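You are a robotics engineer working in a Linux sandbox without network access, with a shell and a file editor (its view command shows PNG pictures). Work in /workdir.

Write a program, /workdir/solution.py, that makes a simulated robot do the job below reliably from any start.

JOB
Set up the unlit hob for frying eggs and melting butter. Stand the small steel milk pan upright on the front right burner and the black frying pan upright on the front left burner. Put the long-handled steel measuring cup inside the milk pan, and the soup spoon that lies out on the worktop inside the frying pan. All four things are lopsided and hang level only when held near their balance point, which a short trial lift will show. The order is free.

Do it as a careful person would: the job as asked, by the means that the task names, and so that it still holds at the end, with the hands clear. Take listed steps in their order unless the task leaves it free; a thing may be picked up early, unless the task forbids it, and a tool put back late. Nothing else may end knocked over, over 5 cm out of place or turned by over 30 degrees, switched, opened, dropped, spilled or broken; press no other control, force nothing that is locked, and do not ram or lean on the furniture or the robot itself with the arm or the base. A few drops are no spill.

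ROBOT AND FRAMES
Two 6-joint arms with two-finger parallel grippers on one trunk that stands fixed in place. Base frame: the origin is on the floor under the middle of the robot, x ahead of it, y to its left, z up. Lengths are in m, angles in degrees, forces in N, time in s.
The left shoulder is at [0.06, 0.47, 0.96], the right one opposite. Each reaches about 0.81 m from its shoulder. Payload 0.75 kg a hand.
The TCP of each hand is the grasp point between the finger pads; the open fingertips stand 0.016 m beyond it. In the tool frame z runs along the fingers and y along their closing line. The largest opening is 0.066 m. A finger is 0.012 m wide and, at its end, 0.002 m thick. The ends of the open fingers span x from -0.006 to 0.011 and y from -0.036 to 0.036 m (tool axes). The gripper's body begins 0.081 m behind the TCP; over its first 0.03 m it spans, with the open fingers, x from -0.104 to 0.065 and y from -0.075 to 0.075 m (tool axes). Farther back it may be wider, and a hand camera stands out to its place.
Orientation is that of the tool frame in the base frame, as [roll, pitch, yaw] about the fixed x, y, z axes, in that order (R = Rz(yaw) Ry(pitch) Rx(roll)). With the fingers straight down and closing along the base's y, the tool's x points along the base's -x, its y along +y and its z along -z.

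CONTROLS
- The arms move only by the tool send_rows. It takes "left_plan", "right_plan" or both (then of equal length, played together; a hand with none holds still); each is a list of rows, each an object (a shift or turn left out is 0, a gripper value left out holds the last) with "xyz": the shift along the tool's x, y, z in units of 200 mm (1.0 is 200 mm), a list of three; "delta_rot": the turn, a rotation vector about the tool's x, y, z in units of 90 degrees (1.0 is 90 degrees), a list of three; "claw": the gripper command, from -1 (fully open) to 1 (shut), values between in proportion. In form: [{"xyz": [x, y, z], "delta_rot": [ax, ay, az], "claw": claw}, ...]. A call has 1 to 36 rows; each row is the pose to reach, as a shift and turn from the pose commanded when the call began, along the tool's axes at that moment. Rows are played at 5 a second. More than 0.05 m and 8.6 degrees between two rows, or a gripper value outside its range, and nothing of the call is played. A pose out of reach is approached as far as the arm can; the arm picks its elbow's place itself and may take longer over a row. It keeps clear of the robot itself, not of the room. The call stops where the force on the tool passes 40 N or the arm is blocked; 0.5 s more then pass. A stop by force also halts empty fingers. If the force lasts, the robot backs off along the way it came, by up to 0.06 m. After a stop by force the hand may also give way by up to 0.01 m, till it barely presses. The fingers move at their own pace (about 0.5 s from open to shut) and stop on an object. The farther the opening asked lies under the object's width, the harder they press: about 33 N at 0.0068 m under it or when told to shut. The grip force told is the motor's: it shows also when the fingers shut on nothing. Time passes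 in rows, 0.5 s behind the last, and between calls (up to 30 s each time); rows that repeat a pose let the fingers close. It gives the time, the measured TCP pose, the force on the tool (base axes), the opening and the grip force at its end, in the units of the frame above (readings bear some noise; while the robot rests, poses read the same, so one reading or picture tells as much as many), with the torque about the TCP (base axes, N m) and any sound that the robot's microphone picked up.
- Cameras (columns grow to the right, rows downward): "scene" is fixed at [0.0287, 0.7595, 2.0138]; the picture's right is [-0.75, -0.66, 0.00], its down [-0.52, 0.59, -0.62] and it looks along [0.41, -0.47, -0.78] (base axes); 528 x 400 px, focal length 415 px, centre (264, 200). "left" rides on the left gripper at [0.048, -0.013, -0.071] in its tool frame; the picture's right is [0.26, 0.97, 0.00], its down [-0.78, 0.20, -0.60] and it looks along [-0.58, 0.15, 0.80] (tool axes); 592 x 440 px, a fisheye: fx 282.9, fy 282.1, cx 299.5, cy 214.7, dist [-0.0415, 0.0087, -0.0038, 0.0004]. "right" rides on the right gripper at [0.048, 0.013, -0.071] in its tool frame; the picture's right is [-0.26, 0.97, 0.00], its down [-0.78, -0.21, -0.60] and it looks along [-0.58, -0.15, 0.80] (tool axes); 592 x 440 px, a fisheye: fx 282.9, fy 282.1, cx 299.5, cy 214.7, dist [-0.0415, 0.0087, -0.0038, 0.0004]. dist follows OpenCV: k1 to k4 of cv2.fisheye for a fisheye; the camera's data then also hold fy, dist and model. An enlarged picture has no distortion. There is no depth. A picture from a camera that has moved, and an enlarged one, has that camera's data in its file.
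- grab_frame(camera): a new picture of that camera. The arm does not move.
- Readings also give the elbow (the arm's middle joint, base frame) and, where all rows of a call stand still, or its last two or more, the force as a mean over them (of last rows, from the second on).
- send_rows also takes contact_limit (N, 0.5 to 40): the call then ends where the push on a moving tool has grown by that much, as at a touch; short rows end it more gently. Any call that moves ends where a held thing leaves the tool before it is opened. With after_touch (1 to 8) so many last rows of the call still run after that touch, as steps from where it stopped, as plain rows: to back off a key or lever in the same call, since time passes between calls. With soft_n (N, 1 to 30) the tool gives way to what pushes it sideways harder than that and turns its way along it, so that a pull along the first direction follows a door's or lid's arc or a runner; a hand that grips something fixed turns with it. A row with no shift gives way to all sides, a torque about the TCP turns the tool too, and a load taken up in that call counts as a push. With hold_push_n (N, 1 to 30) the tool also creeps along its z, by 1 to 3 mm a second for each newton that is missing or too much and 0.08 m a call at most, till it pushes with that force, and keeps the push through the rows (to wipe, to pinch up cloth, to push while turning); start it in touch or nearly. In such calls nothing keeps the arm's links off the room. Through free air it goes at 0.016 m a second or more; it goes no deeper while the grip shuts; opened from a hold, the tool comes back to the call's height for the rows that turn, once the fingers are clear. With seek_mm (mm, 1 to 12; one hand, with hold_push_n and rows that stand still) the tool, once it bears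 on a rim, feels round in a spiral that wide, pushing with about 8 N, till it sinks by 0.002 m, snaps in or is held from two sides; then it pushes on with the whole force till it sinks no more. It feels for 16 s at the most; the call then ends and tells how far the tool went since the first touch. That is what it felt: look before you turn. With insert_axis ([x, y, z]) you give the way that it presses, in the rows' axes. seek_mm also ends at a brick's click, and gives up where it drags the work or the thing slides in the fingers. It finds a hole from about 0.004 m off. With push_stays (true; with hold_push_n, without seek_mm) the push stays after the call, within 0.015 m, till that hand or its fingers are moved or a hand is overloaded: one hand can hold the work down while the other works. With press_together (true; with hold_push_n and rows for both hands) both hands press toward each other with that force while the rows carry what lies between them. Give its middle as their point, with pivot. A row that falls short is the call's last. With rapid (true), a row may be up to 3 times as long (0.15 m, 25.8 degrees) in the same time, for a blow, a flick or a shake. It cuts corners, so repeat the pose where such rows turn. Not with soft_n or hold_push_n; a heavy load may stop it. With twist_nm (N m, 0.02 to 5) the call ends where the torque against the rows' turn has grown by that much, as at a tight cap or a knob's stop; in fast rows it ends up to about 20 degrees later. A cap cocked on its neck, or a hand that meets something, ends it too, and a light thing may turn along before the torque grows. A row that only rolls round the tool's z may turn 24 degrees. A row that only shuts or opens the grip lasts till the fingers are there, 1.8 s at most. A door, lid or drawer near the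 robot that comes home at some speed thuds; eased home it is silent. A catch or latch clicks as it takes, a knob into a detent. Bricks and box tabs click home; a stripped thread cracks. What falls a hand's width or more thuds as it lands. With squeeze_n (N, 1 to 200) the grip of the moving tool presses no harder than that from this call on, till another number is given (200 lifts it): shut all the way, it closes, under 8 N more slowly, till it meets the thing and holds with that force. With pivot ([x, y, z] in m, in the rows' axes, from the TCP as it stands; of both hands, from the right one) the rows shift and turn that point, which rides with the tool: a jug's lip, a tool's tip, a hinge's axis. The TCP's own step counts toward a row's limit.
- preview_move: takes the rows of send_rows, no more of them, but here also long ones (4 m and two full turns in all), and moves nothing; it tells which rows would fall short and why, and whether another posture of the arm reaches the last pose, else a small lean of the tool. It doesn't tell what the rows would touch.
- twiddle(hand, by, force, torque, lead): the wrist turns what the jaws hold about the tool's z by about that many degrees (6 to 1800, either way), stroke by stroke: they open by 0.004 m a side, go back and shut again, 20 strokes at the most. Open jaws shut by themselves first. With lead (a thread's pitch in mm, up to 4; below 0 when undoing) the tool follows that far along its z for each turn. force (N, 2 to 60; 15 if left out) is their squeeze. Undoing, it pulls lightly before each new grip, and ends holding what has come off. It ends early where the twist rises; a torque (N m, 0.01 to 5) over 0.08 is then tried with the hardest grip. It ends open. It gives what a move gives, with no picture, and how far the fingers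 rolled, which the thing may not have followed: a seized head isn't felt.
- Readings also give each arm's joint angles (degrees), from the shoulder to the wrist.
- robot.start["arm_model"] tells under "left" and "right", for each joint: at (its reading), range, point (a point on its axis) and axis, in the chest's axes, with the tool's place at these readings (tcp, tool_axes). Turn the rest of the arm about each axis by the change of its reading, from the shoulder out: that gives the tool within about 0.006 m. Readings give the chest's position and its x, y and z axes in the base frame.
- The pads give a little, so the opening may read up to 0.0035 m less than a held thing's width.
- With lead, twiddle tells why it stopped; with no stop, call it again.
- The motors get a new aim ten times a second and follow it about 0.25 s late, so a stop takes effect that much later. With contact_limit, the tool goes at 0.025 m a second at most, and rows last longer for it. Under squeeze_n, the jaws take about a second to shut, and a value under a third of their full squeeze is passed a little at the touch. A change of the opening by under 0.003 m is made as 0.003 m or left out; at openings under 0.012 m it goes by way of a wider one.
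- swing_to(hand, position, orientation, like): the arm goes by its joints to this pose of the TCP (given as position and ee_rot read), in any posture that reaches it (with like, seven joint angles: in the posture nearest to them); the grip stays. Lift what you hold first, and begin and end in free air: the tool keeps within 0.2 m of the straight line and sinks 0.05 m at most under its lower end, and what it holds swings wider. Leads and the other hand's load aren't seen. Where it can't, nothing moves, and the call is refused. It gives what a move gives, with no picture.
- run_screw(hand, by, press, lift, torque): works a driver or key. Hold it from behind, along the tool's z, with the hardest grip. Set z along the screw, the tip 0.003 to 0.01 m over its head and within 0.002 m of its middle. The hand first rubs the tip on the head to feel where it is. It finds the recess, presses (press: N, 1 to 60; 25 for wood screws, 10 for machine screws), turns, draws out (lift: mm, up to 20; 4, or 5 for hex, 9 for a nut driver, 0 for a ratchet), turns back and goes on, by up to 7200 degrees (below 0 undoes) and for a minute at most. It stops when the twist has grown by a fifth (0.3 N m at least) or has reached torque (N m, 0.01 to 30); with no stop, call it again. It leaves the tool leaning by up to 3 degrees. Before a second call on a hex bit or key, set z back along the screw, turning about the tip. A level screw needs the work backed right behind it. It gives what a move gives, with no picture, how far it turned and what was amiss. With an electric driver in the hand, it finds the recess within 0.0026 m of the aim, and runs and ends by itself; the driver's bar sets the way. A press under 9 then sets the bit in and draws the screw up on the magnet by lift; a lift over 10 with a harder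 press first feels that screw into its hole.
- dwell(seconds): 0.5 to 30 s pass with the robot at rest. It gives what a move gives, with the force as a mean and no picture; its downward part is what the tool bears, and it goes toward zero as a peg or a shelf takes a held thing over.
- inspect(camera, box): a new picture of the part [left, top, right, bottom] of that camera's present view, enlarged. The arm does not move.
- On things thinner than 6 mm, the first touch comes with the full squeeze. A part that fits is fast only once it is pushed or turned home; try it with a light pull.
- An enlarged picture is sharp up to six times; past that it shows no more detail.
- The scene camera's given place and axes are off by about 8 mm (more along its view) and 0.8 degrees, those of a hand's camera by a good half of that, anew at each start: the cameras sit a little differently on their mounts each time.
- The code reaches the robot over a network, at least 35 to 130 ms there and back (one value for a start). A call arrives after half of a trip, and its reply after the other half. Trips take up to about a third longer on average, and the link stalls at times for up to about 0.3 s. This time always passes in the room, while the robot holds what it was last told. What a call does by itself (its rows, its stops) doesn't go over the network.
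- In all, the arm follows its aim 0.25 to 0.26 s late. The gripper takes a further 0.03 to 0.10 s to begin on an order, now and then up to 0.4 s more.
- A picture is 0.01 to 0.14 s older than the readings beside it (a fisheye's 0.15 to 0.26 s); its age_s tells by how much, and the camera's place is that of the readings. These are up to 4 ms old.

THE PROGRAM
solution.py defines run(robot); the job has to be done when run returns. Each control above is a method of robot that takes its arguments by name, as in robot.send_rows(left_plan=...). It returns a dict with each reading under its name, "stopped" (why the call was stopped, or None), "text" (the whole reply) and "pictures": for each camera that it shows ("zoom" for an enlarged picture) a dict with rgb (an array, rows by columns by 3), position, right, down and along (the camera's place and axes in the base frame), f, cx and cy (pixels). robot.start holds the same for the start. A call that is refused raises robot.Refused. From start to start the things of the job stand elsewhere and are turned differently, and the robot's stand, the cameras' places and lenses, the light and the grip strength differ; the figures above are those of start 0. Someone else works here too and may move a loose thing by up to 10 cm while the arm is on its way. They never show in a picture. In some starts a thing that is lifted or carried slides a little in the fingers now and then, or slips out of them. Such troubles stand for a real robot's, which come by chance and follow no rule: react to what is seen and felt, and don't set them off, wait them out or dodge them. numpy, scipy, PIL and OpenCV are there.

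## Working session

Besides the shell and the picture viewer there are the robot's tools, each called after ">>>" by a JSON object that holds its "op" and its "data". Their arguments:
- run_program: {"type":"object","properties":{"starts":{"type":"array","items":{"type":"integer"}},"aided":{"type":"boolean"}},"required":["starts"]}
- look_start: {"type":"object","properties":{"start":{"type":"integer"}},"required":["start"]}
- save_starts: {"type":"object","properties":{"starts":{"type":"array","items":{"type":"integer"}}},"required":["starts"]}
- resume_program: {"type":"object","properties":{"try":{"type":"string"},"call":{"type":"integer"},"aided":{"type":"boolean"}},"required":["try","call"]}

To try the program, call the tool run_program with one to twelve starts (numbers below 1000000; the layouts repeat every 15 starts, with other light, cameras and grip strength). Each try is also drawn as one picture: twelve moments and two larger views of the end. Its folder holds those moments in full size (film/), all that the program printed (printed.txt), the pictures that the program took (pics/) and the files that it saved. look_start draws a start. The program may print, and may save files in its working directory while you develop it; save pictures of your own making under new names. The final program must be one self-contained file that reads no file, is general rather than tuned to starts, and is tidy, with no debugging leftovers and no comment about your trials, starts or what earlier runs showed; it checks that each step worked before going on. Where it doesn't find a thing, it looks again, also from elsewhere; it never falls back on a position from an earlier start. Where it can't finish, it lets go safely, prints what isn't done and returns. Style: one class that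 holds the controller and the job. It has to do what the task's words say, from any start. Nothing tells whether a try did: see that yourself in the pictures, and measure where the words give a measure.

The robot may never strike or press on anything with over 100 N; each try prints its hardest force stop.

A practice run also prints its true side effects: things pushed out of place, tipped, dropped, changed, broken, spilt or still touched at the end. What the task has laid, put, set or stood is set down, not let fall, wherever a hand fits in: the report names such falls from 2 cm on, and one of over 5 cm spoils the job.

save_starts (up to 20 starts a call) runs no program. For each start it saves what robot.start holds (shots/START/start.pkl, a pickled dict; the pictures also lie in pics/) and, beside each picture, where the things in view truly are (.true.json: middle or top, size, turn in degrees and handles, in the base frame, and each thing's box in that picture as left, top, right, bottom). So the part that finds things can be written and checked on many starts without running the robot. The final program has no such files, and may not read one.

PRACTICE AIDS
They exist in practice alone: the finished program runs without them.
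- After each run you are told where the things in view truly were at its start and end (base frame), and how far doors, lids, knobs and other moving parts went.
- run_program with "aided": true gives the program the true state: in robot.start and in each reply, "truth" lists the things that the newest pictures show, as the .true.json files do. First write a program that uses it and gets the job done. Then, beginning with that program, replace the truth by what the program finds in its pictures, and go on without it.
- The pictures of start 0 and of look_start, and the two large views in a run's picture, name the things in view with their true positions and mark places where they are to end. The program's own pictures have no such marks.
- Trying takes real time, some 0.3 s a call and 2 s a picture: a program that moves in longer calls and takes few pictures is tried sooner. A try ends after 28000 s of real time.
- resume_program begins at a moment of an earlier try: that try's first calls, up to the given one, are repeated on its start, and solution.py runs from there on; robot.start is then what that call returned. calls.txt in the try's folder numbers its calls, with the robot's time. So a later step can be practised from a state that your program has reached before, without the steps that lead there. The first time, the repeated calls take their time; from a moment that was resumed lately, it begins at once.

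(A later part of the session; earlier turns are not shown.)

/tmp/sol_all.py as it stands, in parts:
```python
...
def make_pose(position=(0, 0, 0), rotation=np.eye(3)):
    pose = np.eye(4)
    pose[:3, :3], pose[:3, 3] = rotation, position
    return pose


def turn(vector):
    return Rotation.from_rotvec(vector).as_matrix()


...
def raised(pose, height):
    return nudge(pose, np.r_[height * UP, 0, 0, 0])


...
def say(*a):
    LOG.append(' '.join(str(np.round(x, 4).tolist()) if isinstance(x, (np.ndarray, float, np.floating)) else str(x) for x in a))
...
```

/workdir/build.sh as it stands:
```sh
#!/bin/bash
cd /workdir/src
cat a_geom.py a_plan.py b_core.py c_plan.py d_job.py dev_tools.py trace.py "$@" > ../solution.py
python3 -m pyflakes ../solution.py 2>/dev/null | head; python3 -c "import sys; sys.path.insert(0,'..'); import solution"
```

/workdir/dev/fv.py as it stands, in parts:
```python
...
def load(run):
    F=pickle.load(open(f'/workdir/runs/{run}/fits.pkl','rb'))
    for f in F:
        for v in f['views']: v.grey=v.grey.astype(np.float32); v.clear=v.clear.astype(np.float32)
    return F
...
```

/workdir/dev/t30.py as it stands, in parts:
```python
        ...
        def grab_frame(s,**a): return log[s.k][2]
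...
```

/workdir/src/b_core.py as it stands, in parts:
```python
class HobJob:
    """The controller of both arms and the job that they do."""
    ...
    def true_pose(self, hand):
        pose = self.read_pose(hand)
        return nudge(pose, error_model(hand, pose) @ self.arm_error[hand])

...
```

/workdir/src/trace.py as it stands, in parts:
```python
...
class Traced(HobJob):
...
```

>>> {"op": "run_program", "data": {"starts": [52,51,23,49], "aided": true}}

```text
start 52: the program ran to its end; ended at 275 s after 293 calls; force stops 0; side effects: none; picture: runs/015_start52/film.png
truly, at the start (base frame, m): milk pan middle [0.398, -0.477, 0.959], turned 178.0 degrees; front right burner top [0.585, -0.26, 0.957], turned -90.0 degrees; frying pan middle [0.55, 0.547, 0.948], turned 90.0 degrees; front left burner top [0.585, 0.19, 0.957], turned -90.0 degrees; measuring cup middle [0.471, -0.762, 0.936], turned -47.0 degrees; soup spoon middle [0.348, 0.62, 0.919], turned 85.0 degrees; front right burner knob middle [0.448, -0.167, 0.93], turned to 0.0 degrees (shut 0.0, open 180.0); front left burner knob middle [0.448, 0.097, 0.93], turned to 0.0 degrees (shut 0.0, open 180.0); back right burner knob middle [0.448, -0.101, 0.93], turned to 0.0 degrees (shut 0.0, open 180.0); back left burner knob middle [0.448, 0.031, 0.93], turned to 0.0 degrees (shut 0.0, open 180.0); middle burner knob middle [0.448, -0.035, 0.93], turned to 0.0 degrees (shut 0.0, open 180.0); oven function knob middle [0.316, 0.035, 0.812], turned to 0.0 degrees (shut 0.0, open 180.0); oven temperature knob middle [0.316, -0.155, 0.812], turned to -0.0 degrees (shut 0.0, open 290.0); front right burner cap middle [0.585, -0.26, 0.938], turned -90.0 degrees;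 front left burner cap middle [0.585, 0.19, 0.938], turned -90.0 degrees; right pan support middle [0.69, -0.258, 0.938], turned -90.0 degrees
truly, at the end (base frame, m): milk pan middle [0.507, -0.258, 1.006], turned -177.0 degrees; front right burner top [0.585, -0.26, 0.957], turned -90.0 degrees; frying pan middle [0.584, 0.266, 0.995], turned 89.0 degrees; front left burner top [0.585, 0.19, 0.957], turned -90.0 degrees; measuring cup middle [0.608, -0.249, 0.999], turned 19.0 degrees; soup spoon middle [0.577, 0.195, 0.971], turned -29.0 degrees; oven temperature knob middle [0.316, -0.155, 0.812], turned to -0.0 degrees (shut 0.0, open 290.0); front right burner knob middle [0.448, -0.167, 0.93], turned to 0.0 degrees (shut 0.0, open 180.0); back right burner knob middle [0.448, -0.101, 0.93], turned to 0.0 degrees (shut 0.0, open 180.0); front left burner knob middle [0.448, 0.097, 0.93], turned to 0.0 degrees (shut 0.0, open 180.0); middle burner knob middle [0.448, -0.035, 0.93], turned to 0.0 degrees (shut 0.0, open 180.0)
truly, parts that move: front right burner knob turns from 0 (shut) to 180 (open) degrees: 0 at the start, 0 to 0 on the way, 0 at the end; front left burner knob turns from 0 (shut) to 180 (open) degrees: 0 at the start, 0 to 0 on the way, 0 at the end; back right burner knob turns from 0 (shut) to 180 (open) degrees: 0 at the start, 0 to 0 on the way, 0 at the end; back left burner knob turns from 0 (shut) to 180 (open) degrees: 0 at the start, 0 to 0 on the way, 0 at the end; middle burner knob turns from 0 (shut) to 180 (open) degrees: 0 at the start, 0 to 0 on the way, 0 at the end; oven function knob turns from 0 (shut) to 180 (open) degrees: 0 at the start, 0 to 0 on the way, 0 at the end; oven temperature knob turns from 0 (shut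) to 290 (open) degrees: -0 at the start, -0 to -0 on the way, -0 at the end; built-in fridge door turns from 0 (shut) to 90 (open) degrees: 0 at the start, 0 to 0 on the way, 0 at the end
fail track milk pan t 152
fail reach milk pan t 152

start 51: the program ran to its end; ended at 275 s after 276 calls; force stops 0; side effects: none; picture: runs/015_start51/film.png
truly, at the start (base frame, m): milk pan middle [0.407, -0.466, 0.959], turned -178.0 degrees; front right burner top [0.585, -0.21, 0.957], turned -90.0 degrees; frying pan middle [0.55, 0.597, 0.948], turned 90.0 degrees; front left burner top [0.585, 0.24, 0.957], turned -90.0 degrees; measuring cup middle [0.375, -0.674, 0.936], turned -170.0 degrees; soup spoon middle [0.339, 0.714, 0.919], turned 98.0 degrees; back left burner knob middle [0.448, 0.081, 0.93], turned to 0.0 degrees (shut 0.0, open 180.0); front left burner knob middle [0.448, 0.147, 0.93], turned to 0.0 degrees (shut 0.0, open 180.0); middle burner knob middle [0.448, 0.015, 0.93], turned to 0.0 degrees (shut 0.0, open 180.0); back right burner knob middle [0.448, -0.051, 0.93], turned to 0.0 degrees (shut 0.0, open 180.0); oven function knob middle [0.316, 0.085, 0.812], turned to -0.0 degrees (shut 0.0, open 180.0); front right burner knob middle [0.448, -0.117, 0.93], turned to 0.0 degrees (shut 0.0, open 180.0); oven temperature knob middle [0.316, -0.105, 0.812], turned to 0.0 degrees (shut 0.0, open 290.0); front left burner cap middle [0.585, 0.24, 0.938], turned -90.0 degrees; kettle switch middle [0.672, -0.633, 0.948], turned to -0.0 degrees (shut 0.0, open 14.0); top cutlery drawer middle [0.528, -0.605, 0.775], slid to 0.0 (shut 0.0, open 0.433)
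truly, at the end (base frame, m): milk pan middle [0.511, -0.204, 1.006], turned 176.0 degrees; front right burner top [0.585, -0.21, 0.957], turned -90.0 degrees; frying pan middle [0.583, 0.312, 0.995], turned 89.0 degrees; front left burner top [0.585, 0.24, 0.957], turned -90.0 degrees; measuring cup middle [0.554, -0.238, 1.001], turned -140.0 degrees; soup spoon middle [0.576, 0.234, 0.971], turned -16.0 degrees; oven temperature knob middle [0.316, -0.105, 0.812], turned to 0.0 degrees (shut 0.0, open 290.0); front right burner knob middle [0.448, -0.117, 0.93], turned to 0.0 degrees (shut 0.0, open 180.0); front left burner knob middle [0.448, 0.147, 0.93], turned to 0.0 degrees (shut 0.0, open 180.0); back left burner knob middle [0.448, 0.081, 0.93], turned to 0.0 degrees (shut 0.0, open 180.0); back right burner knob middle [0.448, -0.051, 0.93], turned to 0.0 degrees (shut 0.0, open 180.0)
truly, parts that move: back left burner knob turns from 0 (shut) to 180 (open) degrees: 0 at the start, 0 to 0 on the way, 0 at the end; front left burner knob turns from 0 (shut) to 180 (open) degrees: 0 at the start, 0 to 0 on the way, 0 at the end; middle burner knob turns from 0 (shut) to 180 (open) degrees: 0 at the start, 0 to 0 on the way, 0 at the end; back right burner knob turns from 0 (shut) to 180 (open) degrees: 0 at the start, 0 to 0 on the way, 0 at the end; oven function knob turns from 0 (shut) to 180 (open) degrees: -0 at the start, -0 to -0 on the way, -0 at the end; front right burner knob turns from 0 (shut) to 180 (open) degrees: 0 at the start, 0 to 0 on the way, 0 at the end; oven temperature knob turns from 0 (shut) to 290 (open) degrees: 0 at the start, 0 to 0 on the way, 0 at the end; kettle switch turns from 0 (shut) to 14 (open) degrees: -0 at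 the start, -0 to -0 on the way, -0 at the end
fail search milk pan t 201

start 23: the program ran to its end; ended at 243 s after 255 calls; force stops 0; side effects: none; picture: runs/015_start23/film.png
truly, at the start (base frame, m): milk pan middle [0.389, -0.55, 0.959], turned -177.0 degrees; front right burner top [0.535, -0.31, 0.957], turned -90.0 degrees; frying pan middle [0.436, 0.404, 0.948], turned 175.0 degrees; front left burner top [0.535, 0.14, 0.957], turned -90.0 degrees; measuring cup middle [0.367, -0.718, 0.936], turned -166.0 degrees; soup spoon middle [0.37, 0.6, 0.919], turned 0.0 degrees; back right burner knob middle [0.398, -0.151, 0.93], turned to 0.0 degrees (shut 0.0, open 180.0); front right burner knob middle [0.398, -0.217, 0.93], turned to 0.0 degrees (shut 0.0, open 180.0); middle burner knob middle [0.398, -0.085, 0.93], turned to 0.0 degrees (shut 0.0, open 180.0); front left burner knob middle [0.398, 0.047, 0.93], turned to 0.0 degrees (shut 0.0, open 180.0); back left burner knob middle [0.398, -0.019, 0.93], turned to 0.0 degrees (shut 0.0, open 180.0); front left burner cap middle [0.535, 0.14, 0.938], turned -90.0 degrees; front right burner cap middle [0.535, -0.31, 0.938], turned -90.0 degrees; oven temperature knob middle [0.266, -0.205, 0.812], turned to -0.0 degrees (shut 0.0, open 290.0); oven function knob middle [0.266, -0.015, 0.812], turned to -0.0 degrees (shut 0.0, open 180.0); right pan support middle [0.64, -0.308, 0.938], turned -90.0 degrees
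truly, at the end (base frame, m): milk pan middle [0.456, -0.31, 1.006], turned -176.0 degrees; front right burner top [0.535, -0.31, 0.957], turned -90.0 degrees; frying pan middle [0.455, 0.146, 0.995], turned 178.0 degrees; front left burner top [0.535, 0.14, 0.957], turned -90.0 degrees; measuring cup middle [0.51, -0.336, 1.0], turned -130.0 degrees; soup spoon middle [0.529, 0.145, 0.971], turned -16.0 degrees; oven temperature knob middle [0.266, -0.205, 0.812], turned to -0.0 degrees (shut 0.0, open 290.0); front right burner knob middle [0.398, -0.217, 0.93], turned to 0.0 degrees (shut 0.0, open 180.0); back right burner knob middle [0.398, -0.151, 0.93], turned to 0.0 degrees (shut 0.0, open 180.0); middle burner knob middle [0.398, -0.085, 0.93], turned to 0.0 degrees (shut 0.0, open 180.0); front left burner knob middle [0.398, 0.047, 0.93], turned to 0.0 degrees (shut 0.0, open 180.0); back left burner knob middle [0.398, -0.019, 0.93], turned to 0.0 degrees (shut 0.0, open 180.0)
truly, parts that move: back right burner knob turns from 0 (shut) to 180 (open) degrees: 0 at the start, 0 to 0 on the way, 0 at the end; front right burner knob turns from 0 (shut) to 180 (open) degrees: 0 at the start, 0 to 0 on the way, 0 at the end; middle burner knob turns from 0 (shut) to 180 (open) degrees: 0 at the start, 0 to 0 on the way, 0 at the end; front left burner knob turns from 0 (shut) to 180 (open) degrees: 0 at the start, 0 to 0 on the way, 0 at the end; back left burner knob turns from 0 (shut) to 180 (open) degrees: 0 at the start, 0 to 0 on the way, 0 at the end; oven temperature knob turns from 0 (shut) to 290 (open) degrees: -0 at the start, -0 to -0 on the way, -0 at the end; oven function knob turns from 0 (shut) to 180 (open) degrees: -0 at the start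, -0 to -0 on the way, -0 at the end; kettle switch turns from 0 (shut) to 14 (open) degrees: -0 at the start, -0 to -0 on the way, -0 at the end

start 49: the program ran to its end; ended at 266 s after 286 calls; force stops 0; side effects: none; picture: runs/015_start49/film.png
truly, at the start (base frame, m): milk pan middle [0.409, -0.476, 0.959], turned 3.0 degrees; front right burner top [0.535, -0.26, 0.957], turned -90.0 degrees; frying pan middle [0.528, 0.52, 0.948], turned 92.0 degrees; front left burner top [0.535, 0.19, 0.957], turned -90.0 degrees; measuring cup middle [0.346, -0.768, 0.936], turned -166.0 degrees; soup spoon middle [0.309, 0.73, 0.919], turned 110.0 degrees; front left burner knob middle [0.398, 0.097, 0.93], turned to 0.0 degrees (shut 0.0, open 180.0); back right burner knob middle [0.398, -0.101, 0.93], turned to 0.0 degrees (shut 0.0, open 180.0); front right burner knob middle [0.398, -0.167, 0.93], turned to 0.0 degrees (shut 0.0, open 180.0); back left burner knob middle [0.398, 0.031, 0.93], turned to 0.0 degrees (shut 0.0, open 180.0); middle burner knob middle [0.398, -0.035, 0.93], turned to 0.0 degrees (shut 0.0, open 180.0); oven temperature knob middle [0.266, -0.155, 0.812], turned to -0.0 degrees (shut 0.0, open 290.0); oven function knob middle [0.266, 0.035, 0.812], turned to -0.0 degrees (shut 0.0, open 180.0); front left burner cap middle [0.535, 0.19, 0.938], turned -90.0 degrees; front right burner cap middle [0.535, -0.26, 0.938], turned -90.0 degrees; left pan support middle [0.64, 0.188, 0.938], turned -90.0 degrees
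truly, at the end (base frame, m): milk pan middle [0.532, -0.334, 1.006], turned -92.0 degrees; front right burner top [0.535, -0.26, 0.957], turned -90.0 degrees; frying pan middle [0.537, 0.265, 0.995], turned 88.0 degrees; front left burner top [0.535, 0.19, 0.957], turned -90.0 degrees; measuring cup middle [0.502, -0.269, 1.0], turned -170.0 degrees; soup spoon middle [0.532, 0.19, 0.971], turned 131.0 degrees; oven temperature knob middle [0.266, -0.155, 0.812], turned to -0.0 degrees (shut 0.0, open 290.0); front right burner knob middle [0.398, -0.167, 0.93], turned to 0.0 degrees (shut 0.0, open 180.0); back right burner knob middle [0.398, -0.101, 0.93], turned to 0.0 degrees (shut 0.0, open 180.0); front left burner knob middle [0.398, 0.097, 0.93], turned to 0.0 degrees (shut 0.0, open 180.0); middle burner knob middle [0.398, -0.035, 0.93], turned to 0.0 degrees (shut 0.0, open 180.0); back left burner knob middle [0.398, 0.031, 0.93], turned to 0.0 degrees (shut 0.0, open 180.0)
truly, parts that move: front left burner knob turns from 0 (shut) to 180 (open) degrees: 0 at the start, 0 to 0 on the way, 0 at the end; back right burner knob turns from 0 (shut) to 180 (open) degrees: 0 at the start, 0 to 0 on the way, 0 at the end; front right burner knob turns from 0 (shut) to 180 (open) degrees: 0 at the start, 0 to 0 on the way, 0 at the end; back left burner knob turns from 0 (shut) to 180 (open) degrees: 0 at the start, 0 to 0 on the way, 0 at the end; middle burner knob turns from 0 (shut) to 180 (open) degrees: 0 at the start, 0 to 0 on the way, 0 at the end; oven temperature knob turns from 0 (shut) to 290 (open) degrees: -0 at the start, -0 to -0 on the way, -0 at the end; oven function knob turns from 0 (shut) to 180 (open) degrees: -0 at the start,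 -0 to -0 on the way, -0 at the end; kettle switch turns from 0 (shut) to 14 (open) degrees: -0 at the start, -0 to -0 on the way, -0 at the end
```

```bash
cd /workdir; sed -n '90,94p' runs/014_start52/calls.txt | cut -c1-120; cat > src/prov_roll.py <<'E'

_serve = HobJob.serve
def serve(s, hand):
    if hand == 'left': s.in_doubt.add('soup spoon'); _serve(s, hand)
    raise RuntimeError('end of test')
Traced.serve = serve
E
./build.sh prov_roll.py
```

```text
90 79.0 s send_rows
91 81.0 s send_rows
92 82.1 s send_rows
93 86.4 s send_rows
94 86.4 s grab_frame
```

>>> {"op": "resume_program", "data": {"try": "014_start52", "call": 92, "aided": true}}

```text
start 52: the program ran to its end; ended at 119 s after 27 calls; force stops 0; side effects: none; picture: runs/016_start52/film.png
truly, at the start (base frame, m): milk pan middle [0.398, -0.477, 0.959], turned 178.0 degrees; front right burner top [0.585, -0.26, 0.957], turned -90.0 degrees; frying pan middle [0.55, 0.547, 0.948], turned 90.0 degrees; front left burner top [0.585, 0.19, 0.957], turned -90.0 degrees; measuring cup middle [0.471, -0.762, 0.936], turned -47.0 degrees; soup spoon middle [0.348, 0.62, 0.919], turned 85.0 degrees; front right burner knob middle [0.448, -0.167, 0.93], turned to 0.0 degrees (shut 0.0, open 180.0); front left burner knob middle [0.448, 0.097, 0.93], turned to 0.0 degrees (shut 0.0, open 180.0); back right burner knob middle [0.448, -0.101, 0.93], turned to 0.0 degrees (shut 0.0, open 180.0); back left burner knob middle [0.448, 0.031, 0.93], turned to 0.0 degrees (shut 0.0, open 180.0); middle burner knob middle [0.448, -0.035, 0.93], turned to 0.0 degrees (shut 0.0, open 180.0); oven function knob middle [0.316, 0.035, 0.812], turned to 0.0 degrees (shut 0.0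, open 180.0); oven temperature knob middle [0.316, -0.155, 0.812], turned to -0.0 degrees (shut 0.0, open 290.0); front right burner cap middle [0.585, -0.26, 0.938], turned -90.0 degrees; front left burner cap middle [0.585, 0.19, 0.938], turned -90.0 degrees; right pan support middle [0.69, -0.258, 0.938], turned -90.0 degrees
truly, at the end (base frame, m): milk pan middle [0.398, -0.477, 0.959], turned 178.0 degrees; front right burner top [0.585, -0.26, 0.957], turned -90.0 degrees; frying pan middle [0.586, 0.265, 0.995], turned 89.0 degrees; front left burner top [0.585, 0.19, 0.957], turned -90.0 degrees; measuring cup middle [0.471, -0.762, 0.936], turned -47.0 degrees; soup spoon middle [0.366, 0.562, 0.919], turned 86.0 degrees; oven temperature knob middle [0.316, -0.155, 0.812], turned to -0.0 degrees (shut 0.0, open 290.0); front right burner knob middle [0.448, -0.167, 0.93], turned to 0.0 degrees (shut 0.0, open 180.0); back right burner knob middle [0.448, -0.101, 0.93], turned to 0.0 degrees (shut 0.0, open 180.0); middle burner knob middle [0.448, -0.035, 0.93], turned to 0.0 degrees (shut 0.0, open 180.0)
truly, parts that move: front right burner knob turns from 0 (shut) to 180 (open) degrees: 0 at the start, 0 to 0 on the way, 0 at the end; front left burner knob turns from 0 (shut) to 180 (open) degrees: 0 at the start, 0 to 0 on the way, 0 at the end; back right burner knob turns from 0 (shut) to 180 (open) degrees: 0 at the start, 0 to 0 on the way, 0 at the end; back left burner knob turns from 0 (shut) to 180 (open) degrees: 0 at the start, 0 to 0 on the way, 0 at the end; middle burner knob turns from 0 (shut) to 180 (open) degrees: 0 at the start, 0 to 0 on the way, 0 at the end; oven function knob turns from 0 (shut) to 180 (open) degrees: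 0 at the start, 0 to 0 on the way, 0 at the end; oven temperature knob turns from 0 (shut) to 290 (open) degrees: -0 at the start, -0 to -0 on the way, -0 at the end; built-in fridge door turns from 0 (shut) to 90 (open) degrees: 0 at the start, 0 to 0 on the way, 0 at the end
          ~~~~~~^^^^^^^^^
  File "solution.py", line 1445, in serve
    if name in self.in_doubt - lost and not self.look_for(name):
                                            ~~~~~~~~~~~~~^^^^^^
  File "solution.py", line 1584, in f
    r = getattr(HobJob, n)(s, *a)
  File "solution.py", line 1180, in look_for
    views = self.look_around(hand, self.middle(name)) + self.close_up(name, 0.12)
                                                        ~~~~~~~~~~~~~^^^^^^^^^^^^
  File "solution.py", line 1128, in close_up
    return self.scene_close_up(np.vstack([points + shift for shift in circle(margin, 0, 4)]))
           ~~~~~~~~~~~~~~~~~~~^^^^^^^^^^^^^^^^^^^^^^^^^^^^^^^^^^^^^^^^^^^^^^^^^^^^^^^^^^^^^^^
  File "solution.py", line 779, in scene_close_up
    whole = make_view(self.robot.start["pictures"]["scene"])
                      ~~~~~~~~~~~~~~~~~~~~~~~~~~~~^^^^^^^^^
KeyError: 'scene'
```

```bash
cd /workdir; cat > src/prov_roll.py <<'E'

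_serve = HobJob.serve
FORCE = True
def serve(s, hand):
    s.robot.start = dict(s.robot.start, pictures=s.robot.grab_frame(camera='scene')['pictures'])
    if FORCE: s.in_doubt.add('soup spoon')
    _serve(s, hand)
    raise SystemError
Traced.serve = serve
_run = Traced.run
def trun(s):
    try: _run(s)
    except SystemError: pass
Traced.run = trun
E
./build.sh prov_roll.py
```

```text
(no output)
```

>>> {"op": "resume_program", "data": {"try": "014_start52", "call": 92, "aided": true}}

```text
start 52: the program ran to its end; ended at 175 s after 76 calls; force stops 0; side effects: none; picture: runs/017_start52/film.png
truly, at the start (base frame, m): milk pan middle [0.398, -0.477, 0.959], turned 178.0 degrees; front right burner top [0.585, -0.26, 0.957], turned -90.0 degrees; frying pan middle [0.55, 0.547, 0.948], turned 90.0 degrees; front left burner top [0.585, 0.19, 0.957], turned -90.0 degrees; measuring cup middle [0.471, -0.762, 0.936], turned -47.0 degrees; soup spoon middle [0.348, 0.62, 0.919], turned 85.0 degrees; front right burner knob middle [0.448, -0.167, 0.93], turned to 0.0 degrees (shut 0.0, open 180.0); front left burner knob middle [0.448, 0.097, 0.93], turned to 0.0 degrees (shut 0.0, open 180.0); back right burner knob middle [0.448, -0.101, 0.93], turned to 0.0 degrees (shut 0.0, open 180.0); back left burner knob middle [0.448, 0.031, 0.93], turned to 0.0 degrees (shut 0.0, open 180.0); middle burner knob middle [0.448, -0.035, 0.93], turned to 0.0 degrees (shut 0.0, open 180.0); oven function knob middle [0.316, 0.035, 0.812], turned to 0.0 degrees (shut 0.0, open 180.0); oven temperature knob middle [0.316, -0.155, 0.812], turned to -0.0 degrees (shut 0.0, open 290.0); front right burner cap middle [0.585, -0.26, 0.938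], turned -90.0 degrees; front left burner cap middle [0.585, 0.19, 0.938], turned -90.0 degrees; right pan support middle [0.69, -0.258, 0.938], turned -90.0 degrees
truly, at the end (base frame, m): milk pan middle [0.398, -0.477, 0.959], turned 178.0 degrees; front right burner top [0.585, -0.26, 0.957], turned -90.0 degrees; frying pan middle [0.586, 0.265, 0.995], turned 89.0 degrees; front left burner top [0.585, 0.19, 0.957], turned -90.0 degrees; measuring cup middle [0.471, -0.762, 0.936], turned -47.0 degrees; soup spoon middle [0.578, 0.189, 0.971], turned -15.0 degrees; oven temperature knob middle [0.316, -0.155, 0.812], turned to -0.0 degrees (shut 0.0, open 290.0); front right burner knob middle [0.448, -0.167, 0.93], turned to 0.0 degrees (shut 0.0, open 180.0); back right burner knob middle [0.448, -0.101, 0.93], turned to 0.0 degrees (shut 0.0, open 180.0); oven function knob middle [0.316, 0.035, 0.812], turned to 0.0 degrees (shut 0.0, open 180.0); front left burner knob middle [0.448, 0.097, 0.93], turned to 0.0 degrees (shut 0.0, open 180.0); middle burner knob middle [0.448, -0.035, 0.93], turned to 0.0 degrees (shut 0.0, open 180.0)
truly, parts that move: front right burner knob turns from 0 (shut) to 180 (open) degrees: 0 at the start, 0 to 0 on the way, 0 at the end; front left burner knob turns from 0 (shut) to 180 (open) degrees: 0 at the start, 0 to 0 on the way, 0 at the end; back right burner knob turns from 0 (shut) to 180 (open) degrees: 0 at the start, 0 to 0 on the way, 0 at the end; back left burner knob turns from 0 (shut) to 180 (open) degrees: 0 at the start, 0 to 0 on the way, 0 at the end; middle burner knob turns from 0 (shut) to 180 (open) degrees: 0 at the start, 0 to 0 on the way, 0 at the end; oven function knob turns from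 0 (shut) to 180 (open) degrees: 0 at the start, 0 to 0 on the way, 0 at the end; oven temperature knob turns from 0 (shut) to 290 (open) degrees: -0 at the start, -0 to -0 on the way, -0 at the end; built-in fridge door turns from 0 (shut) to 90 (open) degrees: 0 at the start, 0 to 0 on the way, 0 at the end
```

```bash
cd /workdir; cat > dev/sp.sh <<'E'
#!/bin/bash
sed -n '/< look_for soup\|PLAN soup/,$p' /workdir/runs/$1/say.txt | sed -e 's/ cpu.*//' -e 's/ lag \[\([^|]*\)|[^]]*\]/ lag \1/' -e 's/ truth / T/' -e 's/soup spoon/SP/; s/^ *//; s/slide.*//' | grep -vE "^fix|^> |frying" | awk '/^play/ && carry {next} /< lift/ {carry=1} /^PLAN/ {carry=0} {print}' | cut -c1-140 | head -${2:-45}
E
chmod +x dev/sp.sh; dev/sp.sh $(ls runs | tail -1)
```

```text
< look_for SP ok [] #29 err [0.0, -1.3, -1.7] yaw 0.2 tilt 15.2/17 T[0.366, 0.562, 0.919, 86.0, 0.903, 0.936] 
PLAN SP r 0.050 az    0 tilt 35 yaw  -93> 164 cost 0.77
grip 0.038 #30 t 129 at [0.3151, 0.5201, 1.1156] lag -2.2 -0.7 6.5  F [10.5, 3.0, 7.2] open 0.0379
play 12 #31 t 132 at [0.357, 0.5259, 0.9972] lag 0.9 0.2 0.5  F [0.4, -0.9, 5.4] open 0.0379 
play 2 #32 t 133 at [0.3581, 0.526, 0.9836] lag 0.6 0.3 -0.5  F [1.9, 1.0, 4.5] open 0.0379 
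< track SP ok [0.59] #34 err [-0.2, -2.0, -1.2] yaw -0.3 tilt 15.2/17 T[0.366, 0.562, 0.919, 86.0, 0.903, 0.936] 
play 2 #35 t 134 at [0.3564, 0.5361, 0.9667] lag -0.8 3.3 3.3  F [6.1, -2.1, 3.3] open 0.0379 
play 1 #36 t 135 at [0.355, 0.5406, 0.9641] lag -0.5 2.6 5.0  F [7.6, -3.4, 1.9] open 0.0379 
play 3 #37 t 136 at [0.3509, 0.5559, 0.9423] lag 0.6 2.5 -0.3  F [1.6, -2.2, 5.8] open 0.0379 
play 1 #38 t 137 at [0.352, 0.5576, 0.9412] lag 1.8 1.9 1.9  F [-3.5, -0.7, 4.1] open 0.0379 
< track SP ok [0.54] #40 err [-0.3, 5.3, -3.1] yaw 0.3 tilt 15.2/17 T[0.366, 0.562, 0.919, 86.0, 0.903, 0.936] 
play 2 #41 t 138 at [0.3511, 0.5705, 0.9322] lag 0.6 2.0 0.1  F [1.8, -1.8, 6.3] open 0.0379 
play 1 #42 t 139 at [0.3509, 0.5725, 0.9315] lag 2.4 1.0 7.6  F [0.1, -2.3, -2.3] open 0.0379 
play 1 #43 t 139 at [0.3514, 0.5728, 0.9315] lag 3.4 -0.2 9.8  F [3.1, -1.8, -4.6] open 0.0378 
play 1 #44 t 140 at [0.3517, 0.5725, 0.9318] lag 4.1 -1.0 11.6  F [0.6, -0.4, -6.9] open 0.0379 
play 1 #45 t 141 at [0.3541, 0.5714, 0.9332] lag 2.5 -0.7 12.0  F [1.9, 1.8, -6.5] open 0.0379 
< reach SP ok [] #45 err [-0.3, 5.3, -3.1] yaw 0.3 tilt 15.2/17 T[0.366, 0.562, 0.919, 86.0, 0.903, 0.936] 
grip 0 #46 t 143 at [0.3545, 0.5707, 0.9336] lag 2.1 0.0 11.6  F [3.2, 0.0, -1.8] open 0.0046
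play 3 #47 t 144 at [0.3562, 0.5704, 0.9577] lag 2.4 -0.0 13.5  F [1.6, 1.0, -10.0] open 0.0046 
< firmly_held SP ok [] #47 err [-1.3, 5.2, -3.5] yaw -1.2 tilt 15.2/17 T[0.369, 0.561, 0.944, 87.0, 0.927, 0.96] 
< lift SP ok [] #47 err [-1.3, 5.2, -3.5] yaw -1.2 tilt 15.2/17 T[0.369, 0.561, 0.944, 87.0, 0.927, 0.96] 
< firmly_held SP ok [] #48 err [-0.4, 4.3, -4.1] yaw -0.9 tilt 0.4/3 T[0.366, 0.561, 0.958, 87.0, 0.944, 0.971] 
< firmly_held SP ok [] #49 err [-0.2, 4.7, -3.7] yaw -1.0 tilt 0.2/3 T[0.374, 0.531, 0.958, 80.0, 0.945, 0.971] 
< firmly_held SP ok [] #50 err [0.4, 4.6, -3.8] yaw -0.7 tilt 0.4/3 T[0.385, 0.502, 0.966, 72.0, 0.953, 0.979] 
< firmly_held SP ok [] #51 err [1.4, 4.5, -3.8] yaw -1.0 tilt 0.8/2 T[0.396, 0.472, 0.973, 65.0, 0.961, 0.985] 
< firmly_held SP ok [] #52 err [1.3, 4.7, -3.9] yaw -0.4 tilt 0.4/2 T[0.409, 0.443, 0.985, 57.0, 0.972, 0.998] 
< firmly_held SP ok [] #53 err [1.9, 4.9, -3.7] yaw -0.9 tilt 0.1/3 T[0.422, 0.414, 0.991, 50.0, 0.978, 1.004] 
< firmly_held SP ok [] #54 err [3.1, 4.1, -4.2] yaw -1.0 tilt 0.1/3 T[0.434, 0.389, 0.998, 43.0, 0.984, 1.011] 
< firmly_held SP ok [] #55 err [3.1, 4.3, -3.9] yaw -0.5 tilt 0.1/3 T[0.449, 0.363, 1.005, 35.0, 0.992, 1.018] 
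< firmly_held SP ok [] #56 err [3.2, 3.8, -4.4] yaw -0.7 tilt 0.2/3 T[0.466, 0.337, 1.031, 28.0, 1.018, 1.044] 
< firmly_held SP ok [] #57 err [3.0, 4.0, -4.0] yaw -0.3 tilt 0.3/3 T[0.483, 0.311, 1.047, 20.0, 1.034, 1.061] 
< firmly_held SP ok [] #58 err [3.6, 3.6, -3.7] yaw -0.9 tilt 0.2/3 T[0.499, 0.288, 1.045, 14.0, 1.032, 1.059] 
< firmly_held SP ok [] #59 err [4.2, 2.8, -4.0] yaw -0.5 tilt 0.1/3 T[0.517, 0.262, 1.045, 6.0, 1.032, 1.058] 
< firmly_held SP ok [] #60 err [4.3, 2.9, -4.7] yaw -1.3 tilt 0.1/3 T[0.536, 0.236, 1.041, -1.0, 1.028, 1.053] 
< firmly_held SP ok [] #61 err [4.1, 2.0, -4.2] yaw -0.9 tilt 0.1/3 T[0.557, 0.212, 1.039, -8.0, 1.026, 1.052] 
< firmly_held SP ok [] #62 err [4.1, 1.5, -4.4] yaw -1.6 tilt 0.1/3 T[0.579, 0.188, 1.039, -15.0, 1.026, 1.052] 
< carry SP ok [] #62 err [4.1, 1.5, -4.4] yaw -1.6 tilt 0.1/3 T[0.579, 0.188, 1.039, -15.0, 1.026, 1.052] 
< set_down SP ok [] #69 err [4.4, 2.3, -4.4] yaw -1.2 tilt 0.4/2 T[0.579, 0.188, 0.972, -15.0, 0.96, 0.983] 
before opening SP [0.579, 0.188, 0.972] -15.0 tilt 2 #70 t 167 at [0.5802, 0.1837, 0.9851] lag 0.8 -1.5 4.3  F [3.4, -2.2, 6.6] open 0.0046
grip 0.019 #71 t 168 at [0.5803, 0.1839, 0.9843] lag 0.7 -1.7 5.1  F [-1.1, 1.3, 4.1] open 0.0186
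< track SP ok [0.75] #74 err [1.3, 0.2, -1.6] yaw -0.2 tilt 2.0/0 T[0.578, 0.189, 0.971, -15.0, 0.961, 0.98] 
< try_to_place SP ok [] #74 err [1.3, 0.2, -1.6] yaw -0.2 tilt 2.0/0 T[0.578, 0.189, 0.971, -15.0, 0.961, 0.98] 
```

```bash
cd /workdir; sed -i 's/FORCE = True/FORCE = False/' src/prov_roll.py; ./build.sh prov_roll.py
```

```text
(no output)
```

>>> {"op": "resume_program", "data": {"try": "014_start52", "call": 92, "aided": true}}

```text
start 52: the program ran to its end; ended at 158 s after 69 calls; force stops 0; side effects: none; picture: runs/018_start52/film.png
truly, at the start (base frame, m): milk pan middle [0.398, -0.477, 0.959], turned 178.0 degrees; front right burner top [0.585, -0.26, 0.957], turned -90.0 degrees; frying pan middle [0.55, 0.547, 0.948], turned 90.0 degrees; front left burner top [0.585, 0.19, 0.957], turned -90.0 degrees; measuring cup middle [0.471, -0.762, 0.936], turned -47.0 degrees; soup spoon middle [0.348, 0.62, 0.919], turned 85.0 degrees; front right burner knob middle [0.448, -0.167, 0.93], turned to 0.0 degrees (shut 0.0, open 180.0); front left burner knob middle [0.448, 0.097, 0.93], turned to 0.0 degrees (shut 0.0, open 180.0); back right burner knob middle [0.448, -0.101, 0.93], turned to 0.0 degrees (shut 0.0, open 180.0); back left burner knob middle [0.448, 0.031, 0.93], turned to 0.0 degrees (shut 0.0, open 180.0); middle burner knob middle [0.448, -0.035, 0.93], turned to 0.0 degrees (shut 0.0, open 180.0); oven function knob middle [0.316, 0.035, 0.812], turned to 0.0 degrees (shut 0.0, open 180.0); oven temperature knob middle [0.316, -0.155, 0.812], turned to -0.0 degrees (shut 0.0, open 290.0); front right burner cap middle [0.585, -0.26, 0.938], turned -90.0 degrees; front left burner cap middle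 [0.585, 0.19, 0.938], turned -90.0 degrees; right pan support middle [0.69, -0.258, 0.938], turned -90.0 degrees
truly, at the end (base frame, m): milk pan middle [0.398, -0.477, 0.959], turned 178.0 degrees; front right burner top [0.585, -0.26, 0.957], turned -90.0 degrees; frying pan middle [0.585, 0.266, 0.995], turned 89.0 degrees; front left burner top [0.585, 0.19, 0.957], turned -90.0 degrees; measuring cup middle [0.471, -0.762, 0.936], turned -47.0 degrees; soup spoon middle [0.584, 0.19, 0.971], turned -27.0 degrees; oven temperature knob middle [0.316, -0.155, 0.812], turned to -0.0 degrees (shut 0.0, open 290.0); front right burner knob middle [0.448, -0.167, 0.93], turned to 0.0 degrees (shut 0.0, open 180.0); back right burner knob middle [0.448, -0.101, 0.93], turned to 0.0 degrees (shut 0.0, open 180.0); oven function knob middle [0.316, 0.035, 0.812], turned to 0.0 degrees (shut 0.0, open 180.0); front left burner knob middle [0.448, 0.097, 0.93], turned to 0.0 degrees (shut 0.0, open 180.0); middle burner knob middle [0.448, -0.035, 0.93], turned to 0.0 degrees (shut 0.0, open 180.0)
truly, parts that move: front right burner knob turns from 0 (shut) to 180 (open) degrees: 0 at the start, 0 to 0 on the way, 0 at the end; front left burner knob turns from 0 (shut) to 180 (open) degrees: 0 at the start, 0 to 0 on the way, 0 at the end; back right burner knob turns from 0 (shut) to 180 (open) degrees: 0 at the start, 0 to 0 on the way, 0 at the end; back left burner knob turns from 0 (shut) to 180 (open) degrees: 0 at the start, 0 to 0 on the way, 0 at the end; middle burner knob turns from 0 (shut) to 180 (open) degrees: 0 at the start, 0 to 0 on the way, 0 at the end; oven function knob turns from 0 (shut) to 180 (open) degrees: 0 at the start, 0 to 0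 on the way, 0 at the end; oven temperature knob turns from 0 (shut) to 290 (open) degrees: -0 at the start, -0 to -0 on the way, -0 at the end; built-in fridge door turns from 0 (shut) to 90 (open) degrees: 0 at the start, 0 to 0 on the way, 0 at the end
```

```bash
cd /workdir; dev/sp.sh $(ls runs | tail -1) 90 | awk '/firmly_held SP ok/ {n++; if (n>3) next} !/firmly_held SP ok/ {n=0} {print}'
```

```text
PLAN SP r 0.050 az    0 tilt 35 yaw  -96> 149 cost 0.77
grip 0.038 #24 t 113 at [0.4214, 0.4439, 1.1133] lag -0.6 -0.2 4.6  F [2.8, -1.6, 6.3] open 0.0379
play 8 #25 t 116 at [0.3479, 0.5283, 0.9975] lag 0.2 0.2 0.4  F [2.7, -0.6, 4.7] open 0.0379 
play 2 #26 t 116 at [0.3474, 0.5282, 0.9822] lag 1.2 0.7 0.3  F [2.0, 0.5, 5.1] open 0.0379 
play 1 #27 t 117 at [0.348, 0.5279, 0.9806] lag 0.7 1.5 8.1  F [12.2, -2.1, 0.4] open 0.0379 
play 1 #28 t 118 at [0.3479, 0.5285, 0.9837] lag 0.9 1.6 10.1  F [6.5, -2.4, -3.9] open 0.0379 
< track SP ok [0.49] #30 err [2.7, 2.7, -0.5] yaw -3.0 tilt 0.0/17 T[0.366, 0.562, 0.919, 86.0, 0.903, 0.936] 
play 3 #31 t 119 at [0.3498, 0.5456, 0.9685] lag 0.2 1.4 -0.3  F [0.5, -1.7, 5.2] open 0.0379 
play 1 #32 t 120 at [0.3512, 0.5465, 0.965] lag -0.5 1.5 0.0  F [1.1, -1.6, 6.1] open 0.0379 
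play 3 #33 t 121 at [0.3523, 0.5611, 0.9436] lag -0.7 1.8 0.2  F [0.9, -1.8, 5.8] open 0.0379 
< track SP ok [0.38] #35 err [2.8, 0.2, -3.2] yaw -3.1 tilt 0.0/17 T[0.366, 0.562, 0.919, 86.0, 0.903, 0.936] 
play 2 #36 t 123 at [0.3512, 0.5667, 0.9316] lag 0.3 1.8 0.1  F [2.1, -1.1, 5.2] open 0.0379 
play 1 #37 t 123 at [0.3523, 0.5678, 0.93] lag 1.2 1.0 1.3  F [-2.0, -1.2, 4.7] open 0.0379 
< reach SP ok [] #37 err [2.8, 0.2, -3.2] yaw -3.1 tilt 0.0/17 T[0.366, 0.562, 0.919, 86.0, 0.903, 0.936] 
grip 0 #38 t 125 at [0.3527, 0.5678, 0.9297] lag 0.8 1.0 1.7  F [-2.9, -2.0, 3.5] open 0.0034
play 3 #39 t 126 at [0.3519, 0.5669, 0.9498] lag 2.8 1.3 13.1  F [0.9, -0.2, -9.8] open 0.0034 
play 1 #40 t 127 at [0.3517, 0.5668, 0.9552] lag 3.1 1.3 12.6  F [0.4, 0.3, -8.5] open 0.0034 
< firmly_held SP ok [] #40 err [2.0, 0.2, -5.0] yaw -2.4 tilt 0.6/17 T[0.366, 0.561, 0.946, 85.0, 0.928, 0.963] 
< lift SP ok [] #40 err [2.0, 0.2, -5.0] yaw -2.4 tilt 0.6/17 T[0.366, 0.561, 0.946, 85.0, 0.928, 0.963] 
< firmly_held SP ok [] #41 err [2.8, -0.6, -4.3] yaw -3.1 tilt 0.2/16 T[0.372, 0.531, 0.958, 78.0, 0.942, 0.974] 
< firmly_held SP ok [] #42 err [2.1, -0.8, -4.8] yaw -3.4 tilt 0.5/17 T[0.382, 0.502, 0.965, 70.0, 0.949, 0.981] 
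< firmly_held SP ok [] #43 err [1.6, -1.2, -4.7] yaw -3.3 tilt 0.4/17 T[0.394, 0.473, 0.972, 61.0, 0.956, 0.988] 
< carry SP ok [] #55 err [-2.1, -0.1, -4.7] yaw -3.7 tilt 0.3/16 T[0.585, 0.188, 1.04, -28.0, 1.024, 1.057] 
< set_down SP ok [] #62 err [-1.1, -0.4, -4.5] yaw -3.2 tilt 0.8/17 T[0.586, 0.191, 0.973, -28.0, 0.956, 0.991] 
before opening SP [0.586, 0.191, 0.973] -28.0 tilt 17 #63 t 150 at [0.5817, 0.1819, 0.9826] lag 1.2 -0.6 5.0  F [2.4, -2.4, 5.4] open 0.0034
grip 0.019 #64 t 151 at [0.582, 0.1818, 0.9811] lag 1.0 -0.4 6.5  F [3.7, -2.9, 5.3] open 0.0193
< track SP ok [0.67] #67 err [0.2, -1.2, 0.5] yaw -0.9 tilt 12.7/17 T[0.584, 0.19, 0.971, -27.0, 0.955, 0.987] 
< try_to_place SP ok [] #67 err [0.2, -1.2, 0.5] yaw -0.9 tilt 12.7/17 T[0.584, 0.19, 0.971, -27.0, 0.955, 0.987] 
```

```bash
cd /workdir; cat >> src/prov_roll.py <<'E'
BAD = [True]
def gripping_pose(s, name, grasp):
    pose = HobJob.gripping_pose(s, name, grasp)
    if BAD[0]:
        neck = s.things[name] @ make_pose(grasp.contact)
        pose = raised(neck @ make_pose(rotation=turn([np.radians(SIGN * 6), 0, 0])) @ np.linalg.inv(neck) @ pose, 0.002)
    return pose
Traced.gripping_pose = gripping_pose
_lift = Traced.lift
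def lift(s, *a):
    BAD[0] = False; return _lift(s, *a)
Traced.lift = lift
E
python3 - <<'E'
import pickle,numpy as np
F=pickle.load(open('/workdir/runs/017_start52/fits.pkl','rb'))
f=[f for f in F if f['kind']=='track'][0]; r=np.degrees(np.arcsin(f['prior'][2,1])); print(r)
open('/workdir/src/prov_roll.py','a').write('SIGN = %d\n'%(-np.sign(r)))
E
./build.sh prov_roll.py
```

```text
-15.135047735284424
```

>>> {"op": "resume_program", "data": {"try": "014_start52", "call": 92, "aided": true}}

```text
start 52: the program ran to its end; ended at 157 s after 69 calls; force stops 0; side effects: none; picture: runs/019_start52/film.png
truly, at the start (base frame, m): milk pan middle [0.398, -0.477, 0.959], turned 178.0 degrees; front right burner top [0.585, -0.26, 0.957], turned -90.0 degrees; frying pan middle [0.55, 0.547, 0.948], turned 90.0 degrees; front left burner top [0.585, 0.19, 0.957], turned -90.0 degrees; measuring cup middle [0.471, -0.762, 0.936], turned -47.0 degrees; soup spoon middle [0.348, 0.62, 0.919], turned 85.0 degrees; front right burner knob middle [0.448, -0.167, 0.93], turned to 0.0 degrees (shut 0.0, open 180.0); front left burner knob middle [0.448, 0.097, 0.93], turned to 0.0 degrees (shut 0.0, open 180.0); back right burner knob middle [0.448, -0.101, 0.93], turned to 0.0 degrees (shut 0.0, open 180.0); back left burner knob middle [0.448, 0.031, 0.93], turned to 0.0 degrees (shut 0.0, open 180.0); middle burner knob middle [0.448, -0.035, 0.93], turned to 0.0 degrees (shut 0.0, open 180.0); oven function knob middle [0.316, 0.035, 0.812], turned to 0.0 degrees (shut 0.0, open 180.0); oven temperature knob middle [0.316, -0.155, 0.812], turned to -0.0 degrees (shut 0.0, open 290.0); front right burner cap middle [0.585, -0.26,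 0.938], turned -90.0 degrees; front left burner cap middle [0.585, 0.19, 0.938], turned -90.0 degrees; right pan support middle [0.69, -0.258, 0.938], turned -90.0 degrees
truly, at the end (base frame, m): milk pan middle [0.398, -0.477, 0.959], turned 178.0 degrees; front right burner top [0.585, -0.26, 0.957], turned -90.0 degrees; frying pan middle [0.585, 0.266, 0.995], turned 89.0 degrees; front left burner top [0.585, 0.19, 0.957], turned -90.0 degrees; measuring cup middle [0.471, -0.762, 0.936], turned -47.0 degrees; soup spoon middle [0.585, 0.192, 0.971], turned -29.0 degrees; oven temperature knob middle [0.316, -0.155, 0.812], turned to -0.0 degrees (shut 0.0, open 290.0); front right burner knob middle [0.448, -0.167, 0.93], turned to 0.0 degrees (shut 0.0, open 180.0); back right burner knob middle [0.448, -0.101, 0.93], turned to 0.0 degrees (shut 0.0, open 180.0); oven function knob middle [0.316, 0.035, 0.812], turned to 0.0 degrees (shut 0.0, open 180.0); front left burner knob middle [0.448, 0.097, 0.93], turned to 0.0 degrees (shut 0.0, open 180.0); middle burner knob middle [0.448, -0.035, 0.93], turned to 0.0 degrees (shut 0.0, open 180.0)
truly, parts that move: front right burner knob turns from 0 (shut) to 180 (open) degrees: 0 at the start, 0 to 0 on the way, 0 at the end; front left burner knob turns from 0 (shut) to 180 (open) degrees: 0 at the start, 0 to 0 on the way, 0 at the end; back right burner knob turns from 0 (shut) to 180 (open) degrees: 0 at the start, 0 to 0 on the way, 0 at the end; back left burner knob turns from 0 (shut) to 180 (open) degrees: 0 at the start, 0 to 0 on the way, 0 at the end; middle burner knob turns from 0 (shut) to 180 (open) degrees: 0 at the start, 0 to 0 on the way, 0 at the end; oven function knob turns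 from 0 (shut) to 180 (open) degrees: 0 at the start, 0 to 0 on the way, 0 at the end; oven temperature knob turns from 0 (shut) to 290 (open) degrees: -0 at the start, -0 to -0 on the way, -0 at the end; built-in fridge door turns from 0 (shut) to 90 (open) degrees: 0 at the start, 0 to 0 on the way, 0 at the end
```

```bash
cd /workdir; dev/sp.sh $(ls runs | tail -1) 190 | awk '/firmly_held SP ok/ {n++; if (n>3) next} !/firmly_held SP ok/ {n=0} {print}' | grep -v "^play\|< track SP ok"
```

```text
PLAN SP r 0.050 az    0 tilt 35 yaw  -96> 149 cost 0.76
grip 0.038 #24 t 113 at [0.4205, 0.444, 1.1134] lag 0.1 0.0 3.7  F [-9.0, 0.9, -4.3] open 0.0379
< reach SP ok [] #36 err [2.3, 1.3, -3.2] yaw -3.0 tilt 0.0/17 T[0.366, 0.562, 0.919, 86.0, 0.903, 0.936] 
grip 0 #37 t 124 at [0.3506, 0.5694, 0.9315] lag 0.3 0.6 0.6  F [0.6, -0.2, 6.1] open 0.0043
< firmly_held SP ok [] #39 err [2.9, 2.6, -4.0] yaw -2.4 tilt 0.4/16 T[0.365, 0.561, 0.945, 85.0, 0.929, 0.962] 
< lift SP ok [] #39 err [2.9, 2.6, -4.0] yaw -2.4 tilt 0.4/16 T[0.365, 0.561, 0.945, 85.0, 0.929, 0.962] 
< firmly_held SP ok [] #40 err [2.6, 1.6, -4.9] yaw -2.6 tilt 0.3/16 T[0.371, 0.532, 0.958, 78.0, 0.941, 0.974] 
< firmly_held SP ok [] #41 err [3.3, 1.0, -4.3] yaw -2.0 tilt 0.3/16 T[0.38, 0.504, 0.965, 69.0, 0.949, 0.981] 
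< firmly_held SP ok [] #42 err [3.2, 0.6, -4.5] yaw -2.9 tilt 0.2/16 T[0.391, 0.476, 0.972, 62.0, 0.956, 0.988] 
< carry SP ok [] #54 err [-1.6, -2.8, -5.0] yaw -2.5 tilt 0.2/17 T[0.585, 0.192, 1.04, -29.0, 1.023, 1.056] 
< set_down SP ok [] #62 err [-0.7, -1.9, -4.1] yaw -2.2 tilt 0.7/17 T[0.585, 0.191, 0.972, -29.0, 0.955, 0.99] 
before opening SP [0.585, 0.191, 0.972] -29.0 tilt 17 #63 t 149 at [0.5809, 0.1821, 0.9841] lag 1.1 -1.9 4.8  F [2.2, -0.6, 5.3] open 0.0043
grip 0.019 #64 t 151 at [0.5808, 0.1818, 0.9818] lag 1.2 -1.5 7.1  F [4.1, -1.6, 5.9] open 0.0193
< try_to_place SP ok [] #67 err [-0.5, -1.4, 0.2] yaw -0.2 tilt 13.2/17 T[0.585, 0.192, 0.971, -29.0, 0.955, 0.987] 
```

```bash
cd /workdir; python3 - <<'E'
s=open('src/prov_roll.py').read(); s=s[:s.index('BAD = [True]')]
s+='''
GO = [0]
_lift = Traced.lift
def lift(s, *a):
    GO[0] += 1; return _lift(s, *a)
Traced.lift = lift
def pinches(s):
    y = s.true_pose('left')[1, 3]
    return HobJob.pinches(s) and not (y < 0.553 if GO[0] == 1 else y < 0.36)
Traced.pinches = pinches
'''
open('src/prov_roll.py','w').write(s)
E
./build.sh prov_roll.py
```

```text
(no output)
```

>>> {"op": "resume_program", "data": {"try": "014_start52", "call": 92, "aided": true}}

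```text
start 52: the program ran to its end; ended at 348 s after 208 calls; force stops 0; side effects: none; picture: runs/020_start52/film.png
truly, at the start (base frame, m): milk pan middle [0.398, -0.477, 0.959], turned 178.0 degrees; front right burner top [0.585, -0.26, 0.957], turned -90.0 degrees; frying pan middle [0.55, 0.547, 0.948], turned 90.0 degrees; front left burner top [0.585, 0.19, 0.957], turned -90.0 degrees; measuring cup middle [0.471, -0.762, 0.936], turned -47.0 degrees; soup spoon middle [0.348, 0.62, 0.919], turned 85.0 degrees; front right burner knob middle [0.448, -0.167, 0.93], turned to 0.0 degrees (shut 0.0, open 180.0); front left burner knob middle [0.448, 0.097, 0.93], turned to 0.0 degrees (shut 0.0, open 180.0); back right burner knob middle [0.448, -0.101, 0.93], turned to 0.0 degrees (shut 0.0, open 180.0); back left burner knob middle [0.448, 0.031, 0.93], turned to 0.0 degrees (shut 0.0, open 180.0); middle burner knob middle [0.448, -0.035, 0.93], turned to 0.0 degrees (shut 0.0, open 180.0); oven function knob middle [0.316, 0.035, 0.812], turned to 0.0 degrees (shut 0.0, open 180.0); oven temperature knob middle [0.316, -0.155, 0.812], turned to -0.0 degrees (shut 0.0, open 290.0); front right burner cap middle [0.585, -0.26, 0.938], turned -90.0 degrees; front left burner cap middle [0.585, 0.19, 0.938], turned -90.0 degrees; right pan support middle [0.69, -0.258, 0.938], turned -90.0 degrees
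truly, at the end (base frame, m): milk pan middle [0.398, -0.477, 0.959], turned 178.0 degrees; front right burner top [0.585, -0.26, 0.957], turned -90.0 degrees; frying pan middle [0.586, 0.265, 0.995], turned 89.0 degrees; front left burner top [0.585, 0.19, 0.957], turned -90.0 degrees; measuring cup middle [0.471, -0.762, 0.936], turned -47.0 degrees; soup spoon middle [0.464, 0.344, 0.919], turned 29.0 degrees; oven temperature knob middle [0.316, -0.155, 0.812], turned to -0.0 degrees (shut 0.0, open 290.0); front right burner knob middle [0.448, -0.167, 0.93], turned to 0.0 degrees (shut 0.0, open 180.0); back right burner knob middle [0.448, -0.101, 0.93], turned to 0.0 degrees (shut 0.0, open 180.0); oven function knob middle [0.316, 0.035, 0.812], turned to 0.0 degrees (shut 0.0, open 180.0); front left burner knob middle [0.448, 0.097, 0.93], turned to 0.0 degrees (shut 0.0, open 180.0); middle burner knob middle [0.448, -0.035, 0.93], turned to 0.0 degrees (shut 0.0, open 180.0)
truly, parts that move: front right burner knob turns from 0 (shut) to 180 (open) degrees: 0 at the start, 0 to 0 on the way, 0 at the end; front left burner knob turns from 0 (shut) to 180 (open) degrees: 0 at the start, 0 to 0 on the way, 0 at the end; back right burner knob turns from 0 (shut) to 180 (open) degrees: 0 at the start, 0 to 0 on the way, 0 at the end; back left burner knob turns from 0 (shut) to 180 (open) degrees: 0 at the start, 0 to 0 on the way, 0 at the end; middle burner knob turns from 0 (shut) to 180 (open) degrees: 0 at the start, 0 to 0 on the way, 0 at the end; oven function knob turns from 0 (shut) to 180 (open) degrees: 0 at the start, 0 to 0 on the way, 0 at the end; oven temperature knob turns from 0 (shut) to 290 (open) degrees: -0 at the start, -0 to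 -0 on the way, -0 at the end; built-in fridge door turns from 0 (shut) to 90 (open) degrees: 0 at the start, 0 to 0 on the way, 0 at the end
fail firmly_held soup spoon t 127
fail carry soup spoon t 127
fail firmly_held soup spoon t 176
fail carry soup spoon t 176
fail lift soup spoon t 212
fail lift soup spoon t 244
fail lift soup spoon t 275
fail lift soup spoon t 306
no plan soup spoon
no plan soup spoon
```

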